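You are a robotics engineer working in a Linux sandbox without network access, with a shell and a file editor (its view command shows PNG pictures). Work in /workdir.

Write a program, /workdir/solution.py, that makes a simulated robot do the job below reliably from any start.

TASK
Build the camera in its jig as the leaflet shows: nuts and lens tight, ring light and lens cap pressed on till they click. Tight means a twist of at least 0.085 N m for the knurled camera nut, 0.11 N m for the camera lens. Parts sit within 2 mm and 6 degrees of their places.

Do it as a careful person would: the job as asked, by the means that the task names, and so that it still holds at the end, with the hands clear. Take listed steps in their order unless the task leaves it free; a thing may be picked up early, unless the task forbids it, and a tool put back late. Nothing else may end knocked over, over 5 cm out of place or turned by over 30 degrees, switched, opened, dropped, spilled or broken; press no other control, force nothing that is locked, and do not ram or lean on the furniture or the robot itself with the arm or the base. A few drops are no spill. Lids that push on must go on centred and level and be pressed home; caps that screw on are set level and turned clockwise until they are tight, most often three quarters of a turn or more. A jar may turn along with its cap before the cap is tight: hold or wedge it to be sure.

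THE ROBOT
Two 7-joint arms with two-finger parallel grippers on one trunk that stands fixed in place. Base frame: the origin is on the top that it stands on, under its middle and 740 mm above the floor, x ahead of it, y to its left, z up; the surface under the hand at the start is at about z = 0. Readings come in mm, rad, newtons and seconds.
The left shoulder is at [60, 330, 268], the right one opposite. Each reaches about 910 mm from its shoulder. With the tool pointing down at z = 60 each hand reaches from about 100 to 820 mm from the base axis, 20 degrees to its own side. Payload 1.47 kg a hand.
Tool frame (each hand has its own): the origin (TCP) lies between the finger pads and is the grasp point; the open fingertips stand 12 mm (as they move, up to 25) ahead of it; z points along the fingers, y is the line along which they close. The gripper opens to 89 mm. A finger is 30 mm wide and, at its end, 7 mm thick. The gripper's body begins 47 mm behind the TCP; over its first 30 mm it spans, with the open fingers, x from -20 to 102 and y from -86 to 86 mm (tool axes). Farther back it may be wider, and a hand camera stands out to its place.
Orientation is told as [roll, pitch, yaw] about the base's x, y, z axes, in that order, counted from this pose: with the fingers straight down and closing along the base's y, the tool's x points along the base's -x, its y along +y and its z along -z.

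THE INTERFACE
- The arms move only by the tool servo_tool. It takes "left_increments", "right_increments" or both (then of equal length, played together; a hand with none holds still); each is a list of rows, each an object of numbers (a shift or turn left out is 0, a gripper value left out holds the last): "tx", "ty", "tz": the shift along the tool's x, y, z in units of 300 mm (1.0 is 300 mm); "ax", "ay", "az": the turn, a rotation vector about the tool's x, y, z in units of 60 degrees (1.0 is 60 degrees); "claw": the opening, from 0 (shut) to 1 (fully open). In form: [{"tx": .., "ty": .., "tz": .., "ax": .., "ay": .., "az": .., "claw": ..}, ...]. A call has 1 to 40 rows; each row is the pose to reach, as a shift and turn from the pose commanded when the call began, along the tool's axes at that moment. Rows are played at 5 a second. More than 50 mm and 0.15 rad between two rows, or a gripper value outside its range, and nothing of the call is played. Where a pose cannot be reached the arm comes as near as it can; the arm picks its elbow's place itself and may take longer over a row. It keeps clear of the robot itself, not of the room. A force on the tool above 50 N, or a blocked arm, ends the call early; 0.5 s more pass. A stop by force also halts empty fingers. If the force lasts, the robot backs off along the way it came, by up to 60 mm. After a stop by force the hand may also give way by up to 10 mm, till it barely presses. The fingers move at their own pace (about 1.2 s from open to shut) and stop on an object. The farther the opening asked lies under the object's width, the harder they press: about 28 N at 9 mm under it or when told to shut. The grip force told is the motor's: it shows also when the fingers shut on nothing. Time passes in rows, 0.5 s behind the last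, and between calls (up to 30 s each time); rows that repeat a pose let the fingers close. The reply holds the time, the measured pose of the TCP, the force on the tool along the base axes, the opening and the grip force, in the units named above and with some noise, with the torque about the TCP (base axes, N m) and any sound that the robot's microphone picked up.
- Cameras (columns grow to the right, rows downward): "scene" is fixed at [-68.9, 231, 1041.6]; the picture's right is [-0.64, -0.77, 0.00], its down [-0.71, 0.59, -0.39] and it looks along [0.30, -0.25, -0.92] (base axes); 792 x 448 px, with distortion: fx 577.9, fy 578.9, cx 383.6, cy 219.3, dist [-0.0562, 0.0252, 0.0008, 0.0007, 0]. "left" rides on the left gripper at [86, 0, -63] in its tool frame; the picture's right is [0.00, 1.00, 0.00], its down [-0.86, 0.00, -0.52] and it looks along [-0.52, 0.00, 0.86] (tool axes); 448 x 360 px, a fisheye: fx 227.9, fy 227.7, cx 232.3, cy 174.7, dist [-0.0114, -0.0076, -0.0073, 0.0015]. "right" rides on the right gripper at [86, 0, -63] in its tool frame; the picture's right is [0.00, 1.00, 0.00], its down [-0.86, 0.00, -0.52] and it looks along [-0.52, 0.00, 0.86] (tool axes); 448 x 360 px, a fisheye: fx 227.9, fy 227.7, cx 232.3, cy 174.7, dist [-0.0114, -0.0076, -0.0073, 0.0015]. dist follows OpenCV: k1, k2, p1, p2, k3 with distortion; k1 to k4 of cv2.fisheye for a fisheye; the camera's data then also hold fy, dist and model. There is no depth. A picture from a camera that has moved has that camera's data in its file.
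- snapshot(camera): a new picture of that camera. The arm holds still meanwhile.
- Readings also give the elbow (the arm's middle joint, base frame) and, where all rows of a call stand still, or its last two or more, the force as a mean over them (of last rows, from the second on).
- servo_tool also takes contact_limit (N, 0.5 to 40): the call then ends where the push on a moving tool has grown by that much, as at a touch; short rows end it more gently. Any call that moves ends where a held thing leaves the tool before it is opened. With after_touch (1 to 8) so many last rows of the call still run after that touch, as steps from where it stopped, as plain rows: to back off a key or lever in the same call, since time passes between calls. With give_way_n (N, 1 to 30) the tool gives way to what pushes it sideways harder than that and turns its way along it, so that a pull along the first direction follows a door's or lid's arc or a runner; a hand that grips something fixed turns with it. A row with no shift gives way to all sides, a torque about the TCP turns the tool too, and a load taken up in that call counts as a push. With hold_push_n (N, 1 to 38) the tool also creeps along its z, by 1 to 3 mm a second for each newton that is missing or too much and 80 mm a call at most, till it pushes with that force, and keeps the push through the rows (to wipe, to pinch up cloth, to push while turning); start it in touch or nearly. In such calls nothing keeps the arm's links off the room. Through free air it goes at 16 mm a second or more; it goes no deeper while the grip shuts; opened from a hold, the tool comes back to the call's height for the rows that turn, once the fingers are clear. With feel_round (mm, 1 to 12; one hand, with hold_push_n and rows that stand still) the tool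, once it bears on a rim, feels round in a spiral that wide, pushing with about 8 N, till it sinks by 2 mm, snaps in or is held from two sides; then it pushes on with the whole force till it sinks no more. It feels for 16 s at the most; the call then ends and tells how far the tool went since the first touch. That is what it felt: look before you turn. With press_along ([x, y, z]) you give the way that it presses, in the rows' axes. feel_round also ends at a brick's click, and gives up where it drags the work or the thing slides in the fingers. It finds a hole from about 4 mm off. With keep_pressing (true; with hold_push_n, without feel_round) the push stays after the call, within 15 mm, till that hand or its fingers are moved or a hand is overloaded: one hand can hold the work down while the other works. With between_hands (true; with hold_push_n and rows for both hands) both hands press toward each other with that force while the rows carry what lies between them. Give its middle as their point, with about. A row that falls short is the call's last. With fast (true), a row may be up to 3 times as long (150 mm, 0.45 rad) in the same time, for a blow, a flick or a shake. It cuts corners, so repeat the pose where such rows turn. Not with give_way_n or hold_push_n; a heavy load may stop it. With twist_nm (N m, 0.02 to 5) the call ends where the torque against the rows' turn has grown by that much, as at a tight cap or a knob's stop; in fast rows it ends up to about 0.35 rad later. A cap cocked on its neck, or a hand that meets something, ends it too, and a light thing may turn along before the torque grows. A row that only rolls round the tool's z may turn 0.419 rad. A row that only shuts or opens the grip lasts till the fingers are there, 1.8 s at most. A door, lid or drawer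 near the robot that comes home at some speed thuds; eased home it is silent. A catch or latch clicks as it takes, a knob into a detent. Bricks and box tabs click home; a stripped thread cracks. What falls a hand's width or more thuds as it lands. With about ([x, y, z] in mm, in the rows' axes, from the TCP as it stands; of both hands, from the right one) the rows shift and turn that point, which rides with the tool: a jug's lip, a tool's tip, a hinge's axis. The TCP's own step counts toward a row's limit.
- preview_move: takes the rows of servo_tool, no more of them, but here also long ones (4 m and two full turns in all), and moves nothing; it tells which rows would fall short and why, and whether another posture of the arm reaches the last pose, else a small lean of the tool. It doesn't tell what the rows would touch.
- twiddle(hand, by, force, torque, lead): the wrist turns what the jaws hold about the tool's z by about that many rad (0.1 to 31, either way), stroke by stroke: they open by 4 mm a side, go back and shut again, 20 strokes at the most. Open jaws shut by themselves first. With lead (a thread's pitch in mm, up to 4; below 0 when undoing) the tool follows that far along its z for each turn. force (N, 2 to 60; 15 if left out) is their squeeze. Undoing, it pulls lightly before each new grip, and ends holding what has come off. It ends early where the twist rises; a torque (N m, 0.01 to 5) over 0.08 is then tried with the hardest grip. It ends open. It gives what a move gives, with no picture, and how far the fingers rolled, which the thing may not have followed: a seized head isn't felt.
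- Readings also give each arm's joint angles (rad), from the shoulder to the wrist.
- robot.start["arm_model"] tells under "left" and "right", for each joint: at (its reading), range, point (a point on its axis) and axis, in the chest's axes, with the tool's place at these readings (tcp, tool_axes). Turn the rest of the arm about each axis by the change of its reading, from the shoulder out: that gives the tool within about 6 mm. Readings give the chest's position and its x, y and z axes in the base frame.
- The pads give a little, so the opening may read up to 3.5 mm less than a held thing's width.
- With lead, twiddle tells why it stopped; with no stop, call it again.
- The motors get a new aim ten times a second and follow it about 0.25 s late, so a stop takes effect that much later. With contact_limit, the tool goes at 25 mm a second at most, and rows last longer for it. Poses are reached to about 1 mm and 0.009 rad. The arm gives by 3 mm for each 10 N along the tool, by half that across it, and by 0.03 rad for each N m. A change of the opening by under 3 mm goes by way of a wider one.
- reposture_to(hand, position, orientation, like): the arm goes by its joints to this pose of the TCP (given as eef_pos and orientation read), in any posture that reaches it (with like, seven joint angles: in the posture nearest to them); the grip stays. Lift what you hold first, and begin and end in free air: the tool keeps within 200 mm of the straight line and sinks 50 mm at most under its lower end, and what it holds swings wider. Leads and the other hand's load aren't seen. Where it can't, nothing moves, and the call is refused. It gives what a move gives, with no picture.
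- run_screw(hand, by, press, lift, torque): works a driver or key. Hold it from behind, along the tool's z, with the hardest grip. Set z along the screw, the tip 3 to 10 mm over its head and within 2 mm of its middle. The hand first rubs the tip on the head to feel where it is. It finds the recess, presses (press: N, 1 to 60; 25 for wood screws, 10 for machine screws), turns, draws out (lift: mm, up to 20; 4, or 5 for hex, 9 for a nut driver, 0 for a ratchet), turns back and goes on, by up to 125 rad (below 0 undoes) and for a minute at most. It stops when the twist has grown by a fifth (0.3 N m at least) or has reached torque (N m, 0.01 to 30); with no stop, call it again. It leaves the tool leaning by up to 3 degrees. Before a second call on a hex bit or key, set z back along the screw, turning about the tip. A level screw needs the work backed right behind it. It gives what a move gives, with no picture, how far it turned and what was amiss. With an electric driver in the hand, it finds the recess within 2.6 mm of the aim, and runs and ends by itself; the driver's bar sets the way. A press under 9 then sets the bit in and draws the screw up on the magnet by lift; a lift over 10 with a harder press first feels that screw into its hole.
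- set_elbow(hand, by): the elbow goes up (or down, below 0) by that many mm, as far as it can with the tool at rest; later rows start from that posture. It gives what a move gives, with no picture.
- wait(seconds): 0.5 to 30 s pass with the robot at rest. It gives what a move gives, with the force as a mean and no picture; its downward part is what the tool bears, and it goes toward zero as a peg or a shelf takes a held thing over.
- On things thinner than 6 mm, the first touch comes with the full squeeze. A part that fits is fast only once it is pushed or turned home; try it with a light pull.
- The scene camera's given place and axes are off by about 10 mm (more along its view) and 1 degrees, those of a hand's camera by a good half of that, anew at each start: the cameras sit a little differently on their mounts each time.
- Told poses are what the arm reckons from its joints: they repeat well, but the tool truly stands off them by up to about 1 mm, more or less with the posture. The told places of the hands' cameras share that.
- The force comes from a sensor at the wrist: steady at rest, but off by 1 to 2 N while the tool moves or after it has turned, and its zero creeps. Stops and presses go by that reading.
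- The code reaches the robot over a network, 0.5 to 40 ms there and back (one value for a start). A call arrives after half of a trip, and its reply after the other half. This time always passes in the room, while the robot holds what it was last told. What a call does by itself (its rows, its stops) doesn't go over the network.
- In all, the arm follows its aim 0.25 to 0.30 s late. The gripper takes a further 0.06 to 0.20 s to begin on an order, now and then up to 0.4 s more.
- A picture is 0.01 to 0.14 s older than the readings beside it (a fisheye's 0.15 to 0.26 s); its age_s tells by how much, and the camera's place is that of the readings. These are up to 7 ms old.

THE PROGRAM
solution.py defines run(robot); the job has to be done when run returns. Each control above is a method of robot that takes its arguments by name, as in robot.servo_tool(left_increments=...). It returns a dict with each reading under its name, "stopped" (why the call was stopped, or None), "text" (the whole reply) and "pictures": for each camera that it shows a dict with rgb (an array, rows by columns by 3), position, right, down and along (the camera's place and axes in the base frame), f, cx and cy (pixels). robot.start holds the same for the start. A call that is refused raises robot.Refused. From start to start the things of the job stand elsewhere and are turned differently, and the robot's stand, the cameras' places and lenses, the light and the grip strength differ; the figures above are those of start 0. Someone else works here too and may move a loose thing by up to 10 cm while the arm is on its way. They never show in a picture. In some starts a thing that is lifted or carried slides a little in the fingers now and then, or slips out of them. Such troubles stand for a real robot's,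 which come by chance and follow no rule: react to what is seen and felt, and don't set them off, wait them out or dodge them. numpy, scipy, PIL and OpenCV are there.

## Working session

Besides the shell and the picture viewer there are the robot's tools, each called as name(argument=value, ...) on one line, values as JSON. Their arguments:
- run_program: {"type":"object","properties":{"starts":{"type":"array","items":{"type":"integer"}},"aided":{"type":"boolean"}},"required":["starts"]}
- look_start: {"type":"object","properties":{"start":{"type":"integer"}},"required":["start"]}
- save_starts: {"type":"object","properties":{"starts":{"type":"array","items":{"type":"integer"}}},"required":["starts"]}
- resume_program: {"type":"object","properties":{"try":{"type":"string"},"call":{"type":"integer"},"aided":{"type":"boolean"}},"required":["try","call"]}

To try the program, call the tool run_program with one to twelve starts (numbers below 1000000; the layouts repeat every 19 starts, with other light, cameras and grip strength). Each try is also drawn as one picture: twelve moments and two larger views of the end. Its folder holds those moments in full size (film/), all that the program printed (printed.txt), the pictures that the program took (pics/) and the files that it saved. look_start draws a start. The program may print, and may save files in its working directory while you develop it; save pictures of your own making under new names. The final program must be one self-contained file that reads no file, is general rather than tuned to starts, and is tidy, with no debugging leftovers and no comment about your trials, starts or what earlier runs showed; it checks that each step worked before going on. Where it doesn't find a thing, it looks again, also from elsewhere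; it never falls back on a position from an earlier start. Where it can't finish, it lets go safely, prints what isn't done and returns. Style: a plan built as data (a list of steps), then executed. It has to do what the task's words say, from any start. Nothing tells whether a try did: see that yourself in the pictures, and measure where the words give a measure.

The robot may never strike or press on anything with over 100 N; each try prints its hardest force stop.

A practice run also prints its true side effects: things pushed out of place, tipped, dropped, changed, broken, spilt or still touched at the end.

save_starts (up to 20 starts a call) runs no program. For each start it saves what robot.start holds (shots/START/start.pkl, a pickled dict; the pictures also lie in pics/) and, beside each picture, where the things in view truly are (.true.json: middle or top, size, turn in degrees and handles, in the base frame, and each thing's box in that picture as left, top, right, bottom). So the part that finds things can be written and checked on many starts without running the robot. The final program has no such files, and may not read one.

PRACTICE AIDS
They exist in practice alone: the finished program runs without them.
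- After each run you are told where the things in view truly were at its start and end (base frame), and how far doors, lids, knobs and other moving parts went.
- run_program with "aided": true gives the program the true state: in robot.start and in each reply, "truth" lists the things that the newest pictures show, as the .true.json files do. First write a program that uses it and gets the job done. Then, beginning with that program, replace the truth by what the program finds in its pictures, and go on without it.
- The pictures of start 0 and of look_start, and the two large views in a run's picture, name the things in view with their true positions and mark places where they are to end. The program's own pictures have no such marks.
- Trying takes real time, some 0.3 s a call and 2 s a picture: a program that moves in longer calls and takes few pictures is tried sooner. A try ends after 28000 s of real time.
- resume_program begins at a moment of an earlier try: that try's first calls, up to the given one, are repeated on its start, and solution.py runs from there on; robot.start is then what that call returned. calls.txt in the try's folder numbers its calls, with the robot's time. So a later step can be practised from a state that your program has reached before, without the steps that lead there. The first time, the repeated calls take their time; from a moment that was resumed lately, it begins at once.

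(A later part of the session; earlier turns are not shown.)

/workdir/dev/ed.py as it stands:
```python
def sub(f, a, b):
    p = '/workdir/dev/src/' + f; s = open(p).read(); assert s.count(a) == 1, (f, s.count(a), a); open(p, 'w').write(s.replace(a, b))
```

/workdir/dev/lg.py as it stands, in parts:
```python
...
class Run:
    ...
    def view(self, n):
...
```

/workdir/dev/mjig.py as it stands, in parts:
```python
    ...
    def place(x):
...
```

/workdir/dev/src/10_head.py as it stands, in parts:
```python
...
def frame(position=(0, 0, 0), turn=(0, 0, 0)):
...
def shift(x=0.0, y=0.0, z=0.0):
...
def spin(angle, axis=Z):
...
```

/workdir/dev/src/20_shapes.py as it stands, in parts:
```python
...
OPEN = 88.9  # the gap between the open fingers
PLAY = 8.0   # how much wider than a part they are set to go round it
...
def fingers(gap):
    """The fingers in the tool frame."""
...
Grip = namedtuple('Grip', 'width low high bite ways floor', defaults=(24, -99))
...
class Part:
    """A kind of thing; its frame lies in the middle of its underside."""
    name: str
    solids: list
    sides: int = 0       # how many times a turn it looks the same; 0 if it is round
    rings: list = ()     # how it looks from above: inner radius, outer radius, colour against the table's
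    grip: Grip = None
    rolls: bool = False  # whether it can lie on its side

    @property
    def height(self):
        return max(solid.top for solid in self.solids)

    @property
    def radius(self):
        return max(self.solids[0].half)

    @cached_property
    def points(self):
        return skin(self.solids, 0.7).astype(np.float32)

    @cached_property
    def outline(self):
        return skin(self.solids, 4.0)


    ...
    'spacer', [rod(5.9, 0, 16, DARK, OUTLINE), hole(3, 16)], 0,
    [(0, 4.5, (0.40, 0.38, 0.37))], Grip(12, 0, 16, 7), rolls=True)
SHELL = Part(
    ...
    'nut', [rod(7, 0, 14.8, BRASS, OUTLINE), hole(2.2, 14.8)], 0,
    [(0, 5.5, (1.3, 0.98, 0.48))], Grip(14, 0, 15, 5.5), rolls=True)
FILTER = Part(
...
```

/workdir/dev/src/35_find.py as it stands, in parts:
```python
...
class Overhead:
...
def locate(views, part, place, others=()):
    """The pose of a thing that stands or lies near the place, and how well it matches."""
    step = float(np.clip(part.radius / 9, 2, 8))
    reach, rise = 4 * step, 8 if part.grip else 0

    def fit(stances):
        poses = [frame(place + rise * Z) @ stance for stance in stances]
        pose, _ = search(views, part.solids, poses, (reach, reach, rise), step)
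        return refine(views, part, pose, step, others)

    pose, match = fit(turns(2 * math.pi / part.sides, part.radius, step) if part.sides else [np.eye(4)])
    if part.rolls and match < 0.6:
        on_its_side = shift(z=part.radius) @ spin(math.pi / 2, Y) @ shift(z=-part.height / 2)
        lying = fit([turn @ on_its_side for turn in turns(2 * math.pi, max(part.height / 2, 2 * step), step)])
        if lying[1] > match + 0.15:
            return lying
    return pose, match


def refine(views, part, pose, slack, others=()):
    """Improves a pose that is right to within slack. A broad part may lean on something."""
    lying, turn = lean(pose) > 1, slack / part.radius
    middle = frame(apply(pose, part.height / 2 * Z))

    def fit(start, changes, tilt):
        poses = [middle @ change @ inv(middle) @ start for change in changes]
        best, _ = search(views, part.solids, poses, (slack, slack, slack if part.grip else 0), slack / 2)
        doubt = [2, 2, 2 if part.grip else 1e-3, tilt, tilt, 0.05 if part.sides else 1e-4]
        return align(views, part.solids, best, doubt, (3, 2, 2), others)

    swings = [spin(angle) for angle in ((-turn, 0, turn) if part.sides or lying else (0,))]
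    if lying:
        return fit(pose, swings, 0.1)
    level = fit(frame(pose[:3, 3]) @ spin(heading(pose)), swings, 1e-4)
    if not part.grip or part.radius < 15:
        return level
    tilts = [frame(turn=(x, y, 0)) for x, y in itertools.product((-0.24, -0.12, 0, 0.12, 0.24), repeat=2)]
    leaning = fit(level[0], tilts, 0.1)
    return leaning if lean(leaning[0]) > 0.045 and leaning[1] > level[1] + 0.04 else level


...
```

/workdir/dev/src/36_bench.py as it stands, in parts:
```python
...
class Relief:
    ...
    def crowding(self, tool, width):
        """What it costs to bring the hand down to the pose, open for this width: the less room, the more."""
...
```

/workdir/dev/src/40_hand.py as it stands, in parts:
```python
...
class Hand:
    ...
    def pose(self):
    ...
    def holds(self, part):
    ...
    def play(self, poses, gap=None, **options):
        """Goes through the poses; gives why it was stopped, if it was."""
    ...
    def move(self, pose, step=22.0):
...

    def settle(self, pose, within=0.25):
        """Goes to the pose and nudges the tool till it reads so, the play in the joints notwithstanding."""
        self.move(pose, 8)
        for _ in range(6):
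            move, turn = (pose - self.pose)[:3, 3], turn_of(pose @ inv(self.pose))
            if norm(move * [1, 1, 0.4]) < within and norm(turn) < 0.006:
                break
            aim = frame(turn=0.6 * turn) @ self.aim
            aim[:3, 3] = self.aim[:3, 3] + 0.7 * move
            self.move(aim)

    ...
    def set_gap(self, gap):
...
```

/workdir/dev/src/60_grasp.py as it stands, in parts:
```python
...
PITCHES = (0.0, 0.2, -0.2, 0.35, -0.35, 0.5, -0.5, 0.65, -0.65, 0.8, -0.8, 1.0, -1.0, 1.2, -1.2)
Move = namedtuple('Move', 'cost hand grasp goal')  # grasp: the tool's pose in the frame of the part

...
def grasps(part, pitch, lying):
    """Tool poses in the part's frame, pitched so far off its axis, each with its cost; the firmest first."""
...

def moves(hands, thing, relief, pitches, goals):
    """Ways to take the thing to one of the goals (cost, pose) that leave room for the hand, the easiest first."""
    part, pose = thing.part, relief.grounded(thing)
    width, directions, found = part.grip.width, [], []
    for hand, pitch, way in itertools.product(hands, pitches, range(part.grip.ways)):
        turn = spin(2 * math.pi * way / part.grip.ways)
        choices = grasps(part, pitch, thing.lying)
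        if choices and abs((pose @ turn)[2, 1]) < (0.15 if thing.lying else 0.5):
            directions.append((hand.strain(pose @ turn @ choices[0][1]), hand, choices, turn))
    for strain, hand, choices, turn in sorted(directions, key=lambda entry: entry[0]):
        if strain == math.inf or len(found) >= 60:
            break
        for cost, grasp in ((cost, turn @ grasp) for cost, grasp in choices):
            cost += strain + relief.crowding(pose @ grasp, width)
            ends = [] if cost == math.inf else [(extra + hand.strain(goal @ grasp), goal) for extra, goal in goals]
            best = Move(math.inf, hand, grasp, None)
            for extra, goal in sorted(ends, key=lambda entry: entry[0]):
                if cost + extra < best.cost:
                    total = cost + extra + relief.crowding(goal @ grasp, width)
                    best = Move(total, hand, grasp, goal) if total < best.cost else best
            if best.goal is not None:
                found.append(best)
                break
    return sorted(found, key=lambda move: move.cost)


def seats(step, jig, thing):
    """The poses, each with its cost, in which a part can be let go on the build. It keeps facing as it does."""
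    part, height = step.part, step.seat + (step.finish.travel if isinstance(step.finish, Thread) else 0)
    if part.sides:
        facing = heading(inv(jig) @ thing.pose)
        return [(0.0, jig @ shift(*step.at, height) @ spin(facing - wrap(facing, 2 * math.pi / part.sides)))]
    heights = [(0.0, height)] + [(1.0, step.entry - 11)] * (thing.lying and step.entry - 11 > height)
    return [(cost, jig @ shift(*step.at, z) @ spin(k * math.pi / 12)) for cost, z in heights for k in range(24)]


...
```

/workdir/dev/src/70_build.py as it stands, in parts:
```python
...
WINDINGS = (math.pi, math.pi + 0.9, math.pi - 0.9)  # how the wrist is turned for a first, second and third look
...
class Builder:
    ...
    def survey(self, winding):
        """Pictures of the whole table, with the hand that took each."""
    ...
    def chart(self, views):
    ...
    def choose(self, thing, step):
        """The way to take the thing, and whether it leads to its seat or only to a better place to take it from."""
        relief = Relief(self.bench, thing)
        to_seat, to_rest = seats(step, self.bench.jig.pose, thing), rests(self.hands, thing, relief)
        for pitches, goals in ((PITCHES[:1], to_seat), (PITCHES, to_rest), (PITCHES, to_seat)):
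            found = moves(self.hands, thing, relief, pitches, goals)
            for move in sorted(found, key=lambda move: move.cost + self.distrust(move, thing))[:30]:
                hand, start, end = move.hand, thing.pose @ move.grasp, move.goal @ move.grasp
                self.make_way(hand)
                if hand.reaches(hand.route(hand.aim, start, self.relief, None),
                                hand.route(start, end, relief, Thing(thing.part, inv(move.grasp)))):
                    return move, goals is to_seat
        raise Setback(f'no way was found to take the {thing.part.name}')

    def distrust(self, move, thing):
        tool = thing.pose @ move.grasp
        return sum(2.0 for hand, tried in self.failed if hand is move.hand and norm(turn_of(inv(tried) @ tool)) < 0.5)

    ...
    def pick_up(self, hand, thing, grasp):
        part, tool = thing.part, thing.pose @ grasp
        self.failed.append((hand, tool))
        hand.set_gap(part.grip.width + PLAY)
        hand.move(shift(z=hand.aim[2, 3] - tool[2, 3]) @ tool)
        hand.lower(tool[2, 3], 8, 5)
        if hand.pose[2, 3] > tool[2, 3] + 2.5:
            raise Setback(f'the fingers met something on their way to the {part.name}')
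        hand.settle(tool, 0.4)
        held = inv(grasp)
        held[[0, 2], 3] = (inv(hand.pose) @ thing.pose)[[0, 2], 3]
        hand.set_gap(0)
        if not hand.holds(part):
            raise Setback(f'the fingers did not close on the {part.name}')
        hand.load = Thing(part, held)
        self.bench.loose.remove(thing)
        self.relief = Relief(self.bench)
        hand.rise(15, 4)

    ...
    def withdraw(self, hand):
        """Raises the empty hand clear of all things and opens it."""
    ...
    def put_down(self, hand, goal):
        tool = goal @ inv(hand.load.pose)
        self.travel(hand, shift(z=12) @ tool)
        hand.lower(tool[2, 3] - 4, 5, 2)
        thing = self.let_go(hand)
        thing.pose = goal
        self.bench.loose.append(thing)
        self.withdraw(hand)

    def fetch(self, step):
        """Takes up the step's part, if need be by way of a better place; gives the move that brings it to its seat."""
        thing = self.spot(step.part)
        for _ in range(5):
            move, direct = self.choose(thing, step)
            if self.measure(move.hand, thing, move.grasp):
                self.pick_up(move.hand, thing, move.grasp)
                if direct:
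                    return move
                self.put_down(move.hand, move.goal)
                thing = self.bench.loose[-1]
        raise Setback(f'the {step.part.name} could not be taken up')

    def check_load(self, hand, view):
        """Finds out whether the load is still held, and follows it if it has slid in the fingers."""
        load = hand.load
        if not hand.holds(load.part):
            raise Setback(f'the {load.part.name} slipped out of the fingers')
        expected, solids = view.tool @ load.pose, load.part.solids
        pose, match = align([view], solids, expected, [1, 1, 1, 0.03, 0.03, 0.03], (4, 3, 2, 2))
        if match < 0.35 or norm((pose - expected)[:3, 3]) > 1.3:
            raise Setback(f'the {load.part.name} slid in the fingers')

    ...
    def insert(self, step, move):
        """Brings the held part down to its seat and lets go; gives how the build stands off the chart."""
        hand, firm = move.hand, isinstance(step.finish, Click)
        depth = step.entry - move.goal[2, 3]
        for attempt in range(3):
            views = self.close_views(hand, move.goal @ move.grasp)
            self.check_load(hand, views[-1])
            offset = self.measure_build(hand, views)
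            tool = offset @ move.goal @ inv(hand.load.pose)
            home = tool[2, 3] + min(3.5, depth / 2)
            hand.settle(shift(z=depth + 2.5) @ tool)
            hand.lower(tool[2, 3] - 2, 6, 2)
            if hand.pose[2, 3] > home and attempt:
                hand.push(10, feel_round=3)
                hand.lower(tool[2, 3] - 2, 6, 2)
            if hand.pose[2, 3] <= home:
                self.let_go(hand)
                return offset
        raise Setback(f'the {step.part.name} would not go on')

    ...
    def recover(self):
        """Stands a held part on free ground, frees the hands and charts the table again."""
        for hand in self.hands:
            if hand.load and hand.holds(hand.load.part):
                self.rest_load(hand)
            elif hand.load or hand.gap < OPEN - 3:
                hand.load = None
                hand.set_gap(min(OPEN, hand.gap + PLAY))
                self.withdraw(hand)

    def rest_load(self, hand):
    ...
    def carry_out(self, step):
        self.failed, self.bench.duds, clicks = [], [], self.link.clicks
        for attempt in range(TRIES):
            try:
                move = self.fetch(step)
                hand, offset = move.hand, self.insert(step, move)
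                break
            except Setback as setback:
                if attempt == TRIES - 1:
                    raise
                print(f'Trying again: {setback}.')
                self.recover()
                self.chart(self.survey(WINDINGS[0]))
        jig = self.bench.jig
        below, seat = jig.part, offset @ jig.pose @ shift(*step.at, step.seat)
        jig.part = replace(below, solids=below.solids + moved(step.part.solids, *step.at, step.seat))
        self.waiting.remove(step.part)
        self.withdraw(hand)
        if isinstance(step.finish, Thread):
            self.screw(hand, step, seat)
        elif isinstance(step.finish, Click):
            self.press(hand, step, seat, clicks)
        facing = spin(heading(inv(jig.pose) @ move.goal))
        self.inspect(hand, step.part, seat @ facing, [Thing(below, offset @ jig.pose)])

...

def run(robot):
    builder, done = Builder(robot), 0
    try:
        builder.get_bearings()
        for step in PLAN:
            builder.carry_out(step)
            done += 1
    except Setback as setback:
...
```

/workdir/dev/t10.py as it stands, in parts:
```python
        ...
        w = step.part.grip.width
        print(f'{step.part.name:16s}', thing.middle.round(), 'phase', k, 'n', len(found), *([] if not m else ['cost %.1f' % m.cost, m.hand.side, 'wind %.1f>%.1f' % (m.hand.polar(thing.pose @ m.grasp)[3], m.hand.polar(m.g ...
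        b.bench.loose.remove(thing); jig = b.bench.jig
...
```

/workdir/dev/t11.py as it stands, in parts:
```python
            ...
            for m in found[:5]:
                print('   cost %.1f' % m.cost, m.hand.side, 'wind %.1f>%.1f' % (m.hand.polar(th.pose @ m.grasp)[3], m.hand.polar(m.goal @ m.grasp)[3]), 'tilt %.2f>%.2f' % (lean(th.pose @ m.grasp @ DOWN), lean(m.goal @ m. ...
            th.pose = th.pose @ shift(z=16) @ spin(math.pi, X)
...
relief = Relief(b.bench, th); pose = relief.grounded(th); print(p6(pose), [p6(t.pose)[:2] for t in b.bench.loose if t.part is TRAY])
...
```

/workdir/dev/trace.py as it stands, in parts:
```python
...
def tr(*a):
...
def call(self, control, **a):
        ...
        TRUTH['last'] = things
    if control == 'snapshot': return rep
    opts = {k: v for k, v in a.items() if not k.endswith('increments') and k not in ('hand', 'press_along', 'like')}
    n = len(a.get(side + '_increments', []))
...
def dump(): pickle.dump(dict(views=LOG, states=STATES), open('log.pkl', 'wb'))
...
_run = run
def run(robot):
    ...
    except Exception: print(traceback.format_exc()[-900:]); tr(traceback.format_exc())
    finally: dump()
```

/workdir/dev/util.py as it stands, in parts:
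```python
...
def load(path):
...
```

```bash
cd /workdir/dev; python3 - <<'EOF'
exec(open('/workdir/dev/ed.py').read())
# parts that are the same at both ends
sub('20_shapes.py', "    rolls: bool = False  # whether it can lie on its side\n", "    ends: int = 0        # if it can lie on its side: on how many of its ends it may be stood\n")
s = open('src/20_shapes.py').read()
s = s.replace("Grip(12, 0, 16, 7), rolls=True)", "Grip(12, 0, 16, 7), ends=2)").replace("Grip(14, 0, 15, 5.5), rolls=True)", "Grip(14, 0, 15, 5.5), ends=2)").replace("rolls=True)", "ends=1)")
open('src/20_shapes.py', 'w').write(s)
sub('35_find.py', "if part.rolls and match < 0.6:", "if part.ends and match < 0.6:")
sub('35_find.py', """    def fit(start, changes, tilt):
""", """    def fit(start, changes, *tilts):
""")
sub('35_find.py', "1e-3, tilt, tilt, 0.05 if", "1e-3, *tilts, 0.05 if")
sub('35_find.py', "return fit(pose, swings, 0.1)", "return fit(pose, swings, 0.1, 0.01)")
sub('35_find.py', "swings, 1e-4)\n", "swings, 1e-4, 1e-4)\n")
sub('35_find.py', "fit(level[0], tilts, 0.1)", "fit(level[0], tilts, 0.1, 0.1)")
s = open('src/60_grasp.py').read()
a, b = s.index('def moves('), s.index('def seats(')
s = s[:a] + '''def moves(hands, thing, relief, pitches, goals):
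    """Ways to take the thing to one of the goals (cost, pose) that leave room for the hand, the easiest first."""
    part, grounded = thing.part, relief.grounded(thing)
    sources = [grounded, grounded @ shift(z=part.height) @ spin(math.pi, X)][:part.ends if thing.lying else 1]
    width, directions, found = part.grip.width, [], []
    for hand, source, pitch, way in itertools.product(hands, sources, pitches, range(part.grip.ways)):
        turn, choices = spin(2 * math.pi * way / part.grip.ways), grasps(part, pitch, thing.lying)
        if choices and abs((source @ turn)[2, 1]) < (0.15 if thing.lying else 0.5):
            directions.append((hand.strain(source @ turn @ choices[0][1]), hand, source, turn, choices))
    for strain, hand, source, turn, choices in sorted(directions, key=lambda entry: entry[0]):
        if strain == math.inf or len(found) >= 60:
            break
        for cost, grasp in ((cost, turn @ grasp) for cost, grasp in choices):
            cost += strain + relief.crowding(source @ grasp, width)
            ends = [] if cost == math.inf else [(extra + hand.strain(goal @ grasp), goal) for extra, goal in goals]
            best = Move(math.inf, hand, source, grasp, None)
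            for extra, goal in sorted(ends, key=lambda entry: entry[0]):
                if cost + extra < best.cost:
                    total = cost + extra + relief.crowding(goal @ grasp, width)
                    best = best._replace(cost=total, goal=goal) if total < best.cost else best
            if best.goal is not None:
                found.append(best)
                break
    return sorted(found, key=lambda move: move.cost)


''' + s[b:]
s = s.replace("""Move = namedtuple('Move', 'cost hand grasp goal')  # grasp: the tool's pose in the frame of the part""", """# A part's way from its 'source' pose to its 'goal' pose; 'grasp' is the tool's pose in the part's frame.
Move = namedtuple('Move', 'cost hand source grasp goal')""")
open('src/60_grasp.py', 'w').write(s)
sub('70_build.py', "self.distrust(move, thing))", "self.distrust(move))")
sub('70_build.py', "move.hand, thing.pose @ move.grasp, move.goal @ move.grasp", "move.hand, move.source @ move.grasp, move.goal @ move.grasp")
sub('70_build.py', """    def distrust(self, move, thing):
        tool = thing.pose @ move.grasp
""", """    def distrust(self, move):
        tool = move.source @ move.grasp
""")
sub('70_build.py', """            move, direct = self.choose(thing, step)
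""", """            move, direct = self.choose(thing, step)
            thing.pose = move.source
""")
# pick_up: pose after closing
sub('70_build.py', """        hand.settle(tool, 0.4)
        held = inv(grasp)
        held[[0, 2], 3] = (inv(hand.pose) @ thing.pose)[[0, 2], 3]
        hand.set_gap(0)
""", """        hand.settle(tool, 0.6)
        hand.set_gap(0)
        held = inv(grasp)
        held[[0, 2], 3] = (inv(hand.pose) @ thing.pose)[[0, 2], 3]
""")
sub('70_build.py', """            hand.settle(tool, 0.4)
            angle""", """            hand.settle(tool, 0.6)
            angle""")
sub('40_hand.py', """        for _ in range(6):
            move, turn""", """        for gain in (0.9, 0.6, 0.4, 0.3, 0.3):
            move, turn""")
sub('40_hand.py', """            aim = frame(turn=0.6 * turn) @ self.aim
            aim[:3, 3] = self.aim[:3, 3] + 0.7 * move
""", """            aim = frame(turn=gain * turn) @ self.aim
            aim[:3, 3] = self.aim[:3, 3] + gain * move
""")
sub('40_hand.py', "def settle(self, pose, within=0.25):", "def settle(self, pose, within=0.3):")
# check_load
sub('70_build.py', """        if match < 0.35 or norm((pose - expected)[:3, 3]) > 1.3:
""", """        sight = expected[:3, 3] - view.eye
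        if match < 0.35 or norm(np.cross((pose - expected)[:3, 3], sight)) > 1.1 * norm(sight):
""")
sub('70_build.py', '"""Finds out whether the load is still held, and follows it if it has slid in the fingers."""', '"""Checks that the load is still held as it was gripped."""')
# press
sub('70_build.py', """                break
        self.withdraw(hand)
        if self.link.clicks == clicks:
""", """                break
        hand.play([shift(z=8) @ hand.aim] * 2)
        self.withdraw(hand)
        if self.link.clicks == clicks:
""")
sub('70_build.py', "        elif isinstance(step.finish, Click):\n", "        elif isinstance(step.finish, Click) and self.link.clicks == clicks:\n")
# no new survey after a part has been put down in a known place
sub('70_build.py', """                self.recover()
                self.chart(self.survey(WINDINGS[0]))
""", """                if not self.recover():
                    self.chart(self.survey(WINDINGS[0]))
""")
sub('70_build.py', """        \"\"\"Stands a held part on free ground, frees the hands and charts the table again.\"\"\"
        for hand in self.hands:
            if hand.load and hand.holds(hand.load.part):
                self.rest_load(hand)
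            elif hand.load or hand.gap < OPEN - 3:
                hand.load = None
                hand.set_gap(min(OPEN, hand.gap + PLAY))
                self.withdraw(hand)
""", """        \"\"\"Frees the hands; gives whether a part was still held and now stands in a known place.\"\"\"
        rested = False
        for hand in self.hands:
            if hand.load and hand.holds(hand.load.part):
                self.rest_load(hand)
                rested = True
            elif hand.load or hand.gap < OPEN - 3:
                hand.load = None
                hand.set_gap(min(OPEN, hand.gap + PLAY))
                self.withdraw(hand)
        return rested
""")
sub('70_build.py', """            if hand.pose[2, 3] > home and attempt:
""", """            if hand.pose[2, 3] > home:
""")
sub('70_build.py', "        hand, firm = move.hand, isinstance(step.finish, Click)\n        depth = step.entry - move.goal[2, 3]\n", "        hand, depth = move.hand, step.entry - move.goal[2, 3]\n")
sub('70_build.py', "        for attempt in range(3):\n            views", "        for _ in range(3):\n            views")
s = open('trace.py').read()
s = s.replace("    if control == 'snapshot': return rep\n", "    if control == 'snapshot': return rep\n")
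s = s.replace("def run(robot):\n    try: _run(robot)", "def run(robot):\n    t0 = time.time()\n    try: _run(robot)").replace("    finally: dump()", "    finally: tr('real', round(time.time() - t0), 'cpu', round(time.process_time())); dump()")
open('trace.py', 'w').write(s)
EOF
sed -i 's/th.pose @ m.grasp/m.source @ m.grasp/g' t11.py; python3 t11.py | head -9 | tail -n +3; sed -i 's/thing.pose @ m.grasp/m.source @ m.grasp/g' t10.py; python3 t10.py 022_start1 022_start14 | cut -c1-170; ./build.sh trace.py
```

```text
(19, -19) flip 0 17 1.1
   cost 3.8 right wind 3.9>4.5 tilt 0.57>1.00 crowd inf 0.4 tip [-4.1  0.   3.3] [374. -39.  37.] dir [-0.42  0.73 -0.54]
   cost 4.1 left wind 2.3>2.5 tilt 0.92>0.65 crowd inf 0.0 tip [-8.1  0.   3.2] [374. -39.  37.] dir [ 0.    0.61 -0.8 ]
   cost 4.1 right wind 3.9>1.7 tilt 0.57>1.00 crowd 0.4 0.0 tip [-4.1  0.   3.3] [374. -39.  67.] dir [-0.6   0.6  -0.54]
   cost 4.2 left wind 2.3>3.7 tilt 0.77>0.80 crowd inf 0.0 tip [-6.6  0.   3.7] [374. -39.  37.] dir [-0.69  0.19 -0.7 ]
   cost 4.3 left wind 2.3>4.7 tilt 0.57>1.00 crowd 0.4 0.0 tip [-4.1  0.   3.3] [374. -39.  67.] dir [-0.6  -0.6  -0.54]
(19, -19) flip 1 17 1.0
== 1 jig [303.4   28.75  -0.     0.     0.    -0.09] [305.0, 30.0, 47.0] 4.0
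power board      [379. 279.  20.] phase 0 n 6 cost 1.0 left wind 3.3>4.0 tilt 0.00>0.00 crowd 0.0 0.4 tip [ 0.   0.  -2.2] [305.  30.  35.] 0.3+0.4s
spacer           [ 51. 226.   8.] phase 1 n 60 cost 2.6 left wind 3.7>3.2 tilt 0.35>0.35 crowd 0.0 0.0 tip [-0.2  0.3  7.1] [180.  90.   0.] 0.3+1.8s
spacer           [256. 372.   9.] phase 0 n 20 cost 1.6 left wind 3.2>2.7 tilt 0.00>0.00 crowd 0.0 0.4 tip [0. 0. 7.] [286.  49.  37.] 0.3+0.7s
sensor board     [376. 191.  18.] phase 0 n 6 cost 1.4 left wind 1.9>2.5 tilt 0.00>0.00 crowd 0.4 0.4 tip [ 0.   0.  -2.5] [305.  30.  53.] 0.2+0.4s
shell            [304. 237.  22.] phase 0 n 6 cost 0.2 left wind 3.5>4.0 tilt 0.00>0.00 crowd 0.0 0.0 tip [ 0.  0. 15.] [305.  30.  28.] 0.2+0.4s
front plate      [299. 154.  15.] phase 0 n 14 cost 0.4 left wind 3.9>3.0 tilt 0.00>0.00 crowd 0.0 0.0 tip [0.  0.  7.2] [305.  30.  62.] 0.2+0.8s
nut              [407.  -4.   7.] phase 0 n 40 cost 0.3 right wind 3.2>3.0 tilt 0.00>0.00 crowd 0.0 0.0 tip [0.  0.  5.5] [324.  11.  72.] 0.2+0.7s
nut              [386. -74.   7.] phase 0 n 39 cost 0.9 right wind 3.3>3.2 tilt 0.00>0.00 crowd 0.0 0.0 tip [ 0.   0.  10.5] [286.  49.  72.] 0.2+0.8s
infrared filter  [ 321. -316.    5.] phase 0 n 40 cost 0.6 right wind 3.1>4.5 tilt 0.00>0.00 crowd 0.0 0.0 tip [0. 0. 6.] [305.  30.  71.] 0.2+0.8s
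lens             [ 228. -117.   28.] phase 0 n 40 cost 0.2 right wind 3.0>3.2 tilt 0.00>0.00 crowd 0.0 0.0 tip [ 0.  0. 16.] [305.  30.  70.] 0.2+0.6s
ring light       [ 372. -221.   11.] phase 0 n 39 cost 0.4 right wind 4.4>3.2 tilt 0.00>0.00 crowd 0.0 0.0 tip [0. 0. 3.] [305.  30.  94.] 0.2+0.6s
lens cap         [ 314. -120.   10.] phase 0 n 39 cost 0.3 right wind 2.5>3.2 tilt 0.00>0.00 crowd 0.0 0.0 tip [0. 0. 3.] [305.  30. 110.] 0.2+0.7s
== 14 jig [ 353.4  -122.77    0.      0.      0.      0.08] [355.0, -120.0, 47.0] 3.8
power board      [417. 130.  17.] phase 0 n 7 cost 1.2 left wind 3.7>4.1 tilt 0.00>0.00 crowd 0.0 0.4 tip [ 0.   0.  -2.2] [ 355. -120.   35.] 0.2+0.5s
spacer           [460. 207.   7.] phase 0 n 40 cost 0.9 left wind 3.2>2.8 tilt 0.00>0.00 crowd 0.0 0.4 tip [0. 0. 7.] [ 374. -139.   37.] 0.2+0.9s
spacer           [383. 224.   7.] phase 0 n 39 cost 0.8 left wind 3.2>2.8 tilt 0.00>0.00 crowd 0.0 0.4 tip [0. 0. 7.] [ 336. -101.   37.] 0.2+0.9s
sensor board     [417.  42.  13.] phase 0 n 8 cost 1.6 right wind 3.9>4.1 tilt 0.00>0.00 crowd 0.4 0.4 tip [ 0.   0.  -2.5] [ 355. -120.   53.] 0.2+0.5s
shell            [343.  86.  17.] phase 0 n 8 cost 0.3 right wind 3.7>4.1 tilt 0.00>0.00 crowd 0.0 0.0 tip [ 0.  0. 15.] [ 355. -120.   28.] 0.1+0.4s
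front plate      [ 410. -466.    6.] phase 0 n 7 cost 0.5 right wind 3.8>2.0 tilt 0.00>0.00 crowd 0.0 0.0 tip [0.  0.  7.2] [ 355. -120.   62.] 0.2+0.6s
nut              [460. -99.   6.] phase 0 n 31 cost 0.3 right wind 3.7>3.1 tilt 0.00>0.00 crowd 0.0 0.0 tip [0.  0.  5.5] [ 374. -139.   72.] 0.2+0.9s
nut              [ 402. -253.   11.] phase 0 n 26 cost 0.8 right wind 1.9>3.2 tilt 0.00>0.00 crowd 0.4 0.0 tip [0.  0.  5.5] [ 336. -101.   72.] 0.2+0.9s
infrared filter  [ 257. -181.    5.] phase 0 n 40 cost 0.8 right wind 2.5>1.7 tilt 0.00>0.00 crowd 0.0 0.0 tip [0. 0. 6.] [ 355. -120.   71.] 0.2+0.8s
lens             [ 397. -331.   28.] phase 0 n 19 cost 0.2 right wind 3.1>3.0 tilt 0.00>0.00 crowd 0.0 0.0 tip [ 0.  0. 16.] [ 355. -120.   70.] 0.2+0.6s
ring light       [ 253. -485.    4.] phase 0 n 20 cost 0.5 right wind 3.0>3.0 tilt 0.00>0.00 crowd 0.0 0.0 tip [0. 0. 3.] [ 355. -120.   94.] 0.2+0.5s
lens cap         [ 332. -433.    4.] phase 0 n 6 cost 1.2 right wind 1.9>3.0 tilt 0.00>0.00 crowd 0.4 0.0 tip [-0. -5.  3.] [ 355. -120.  110.] 0.2+0.7s
```

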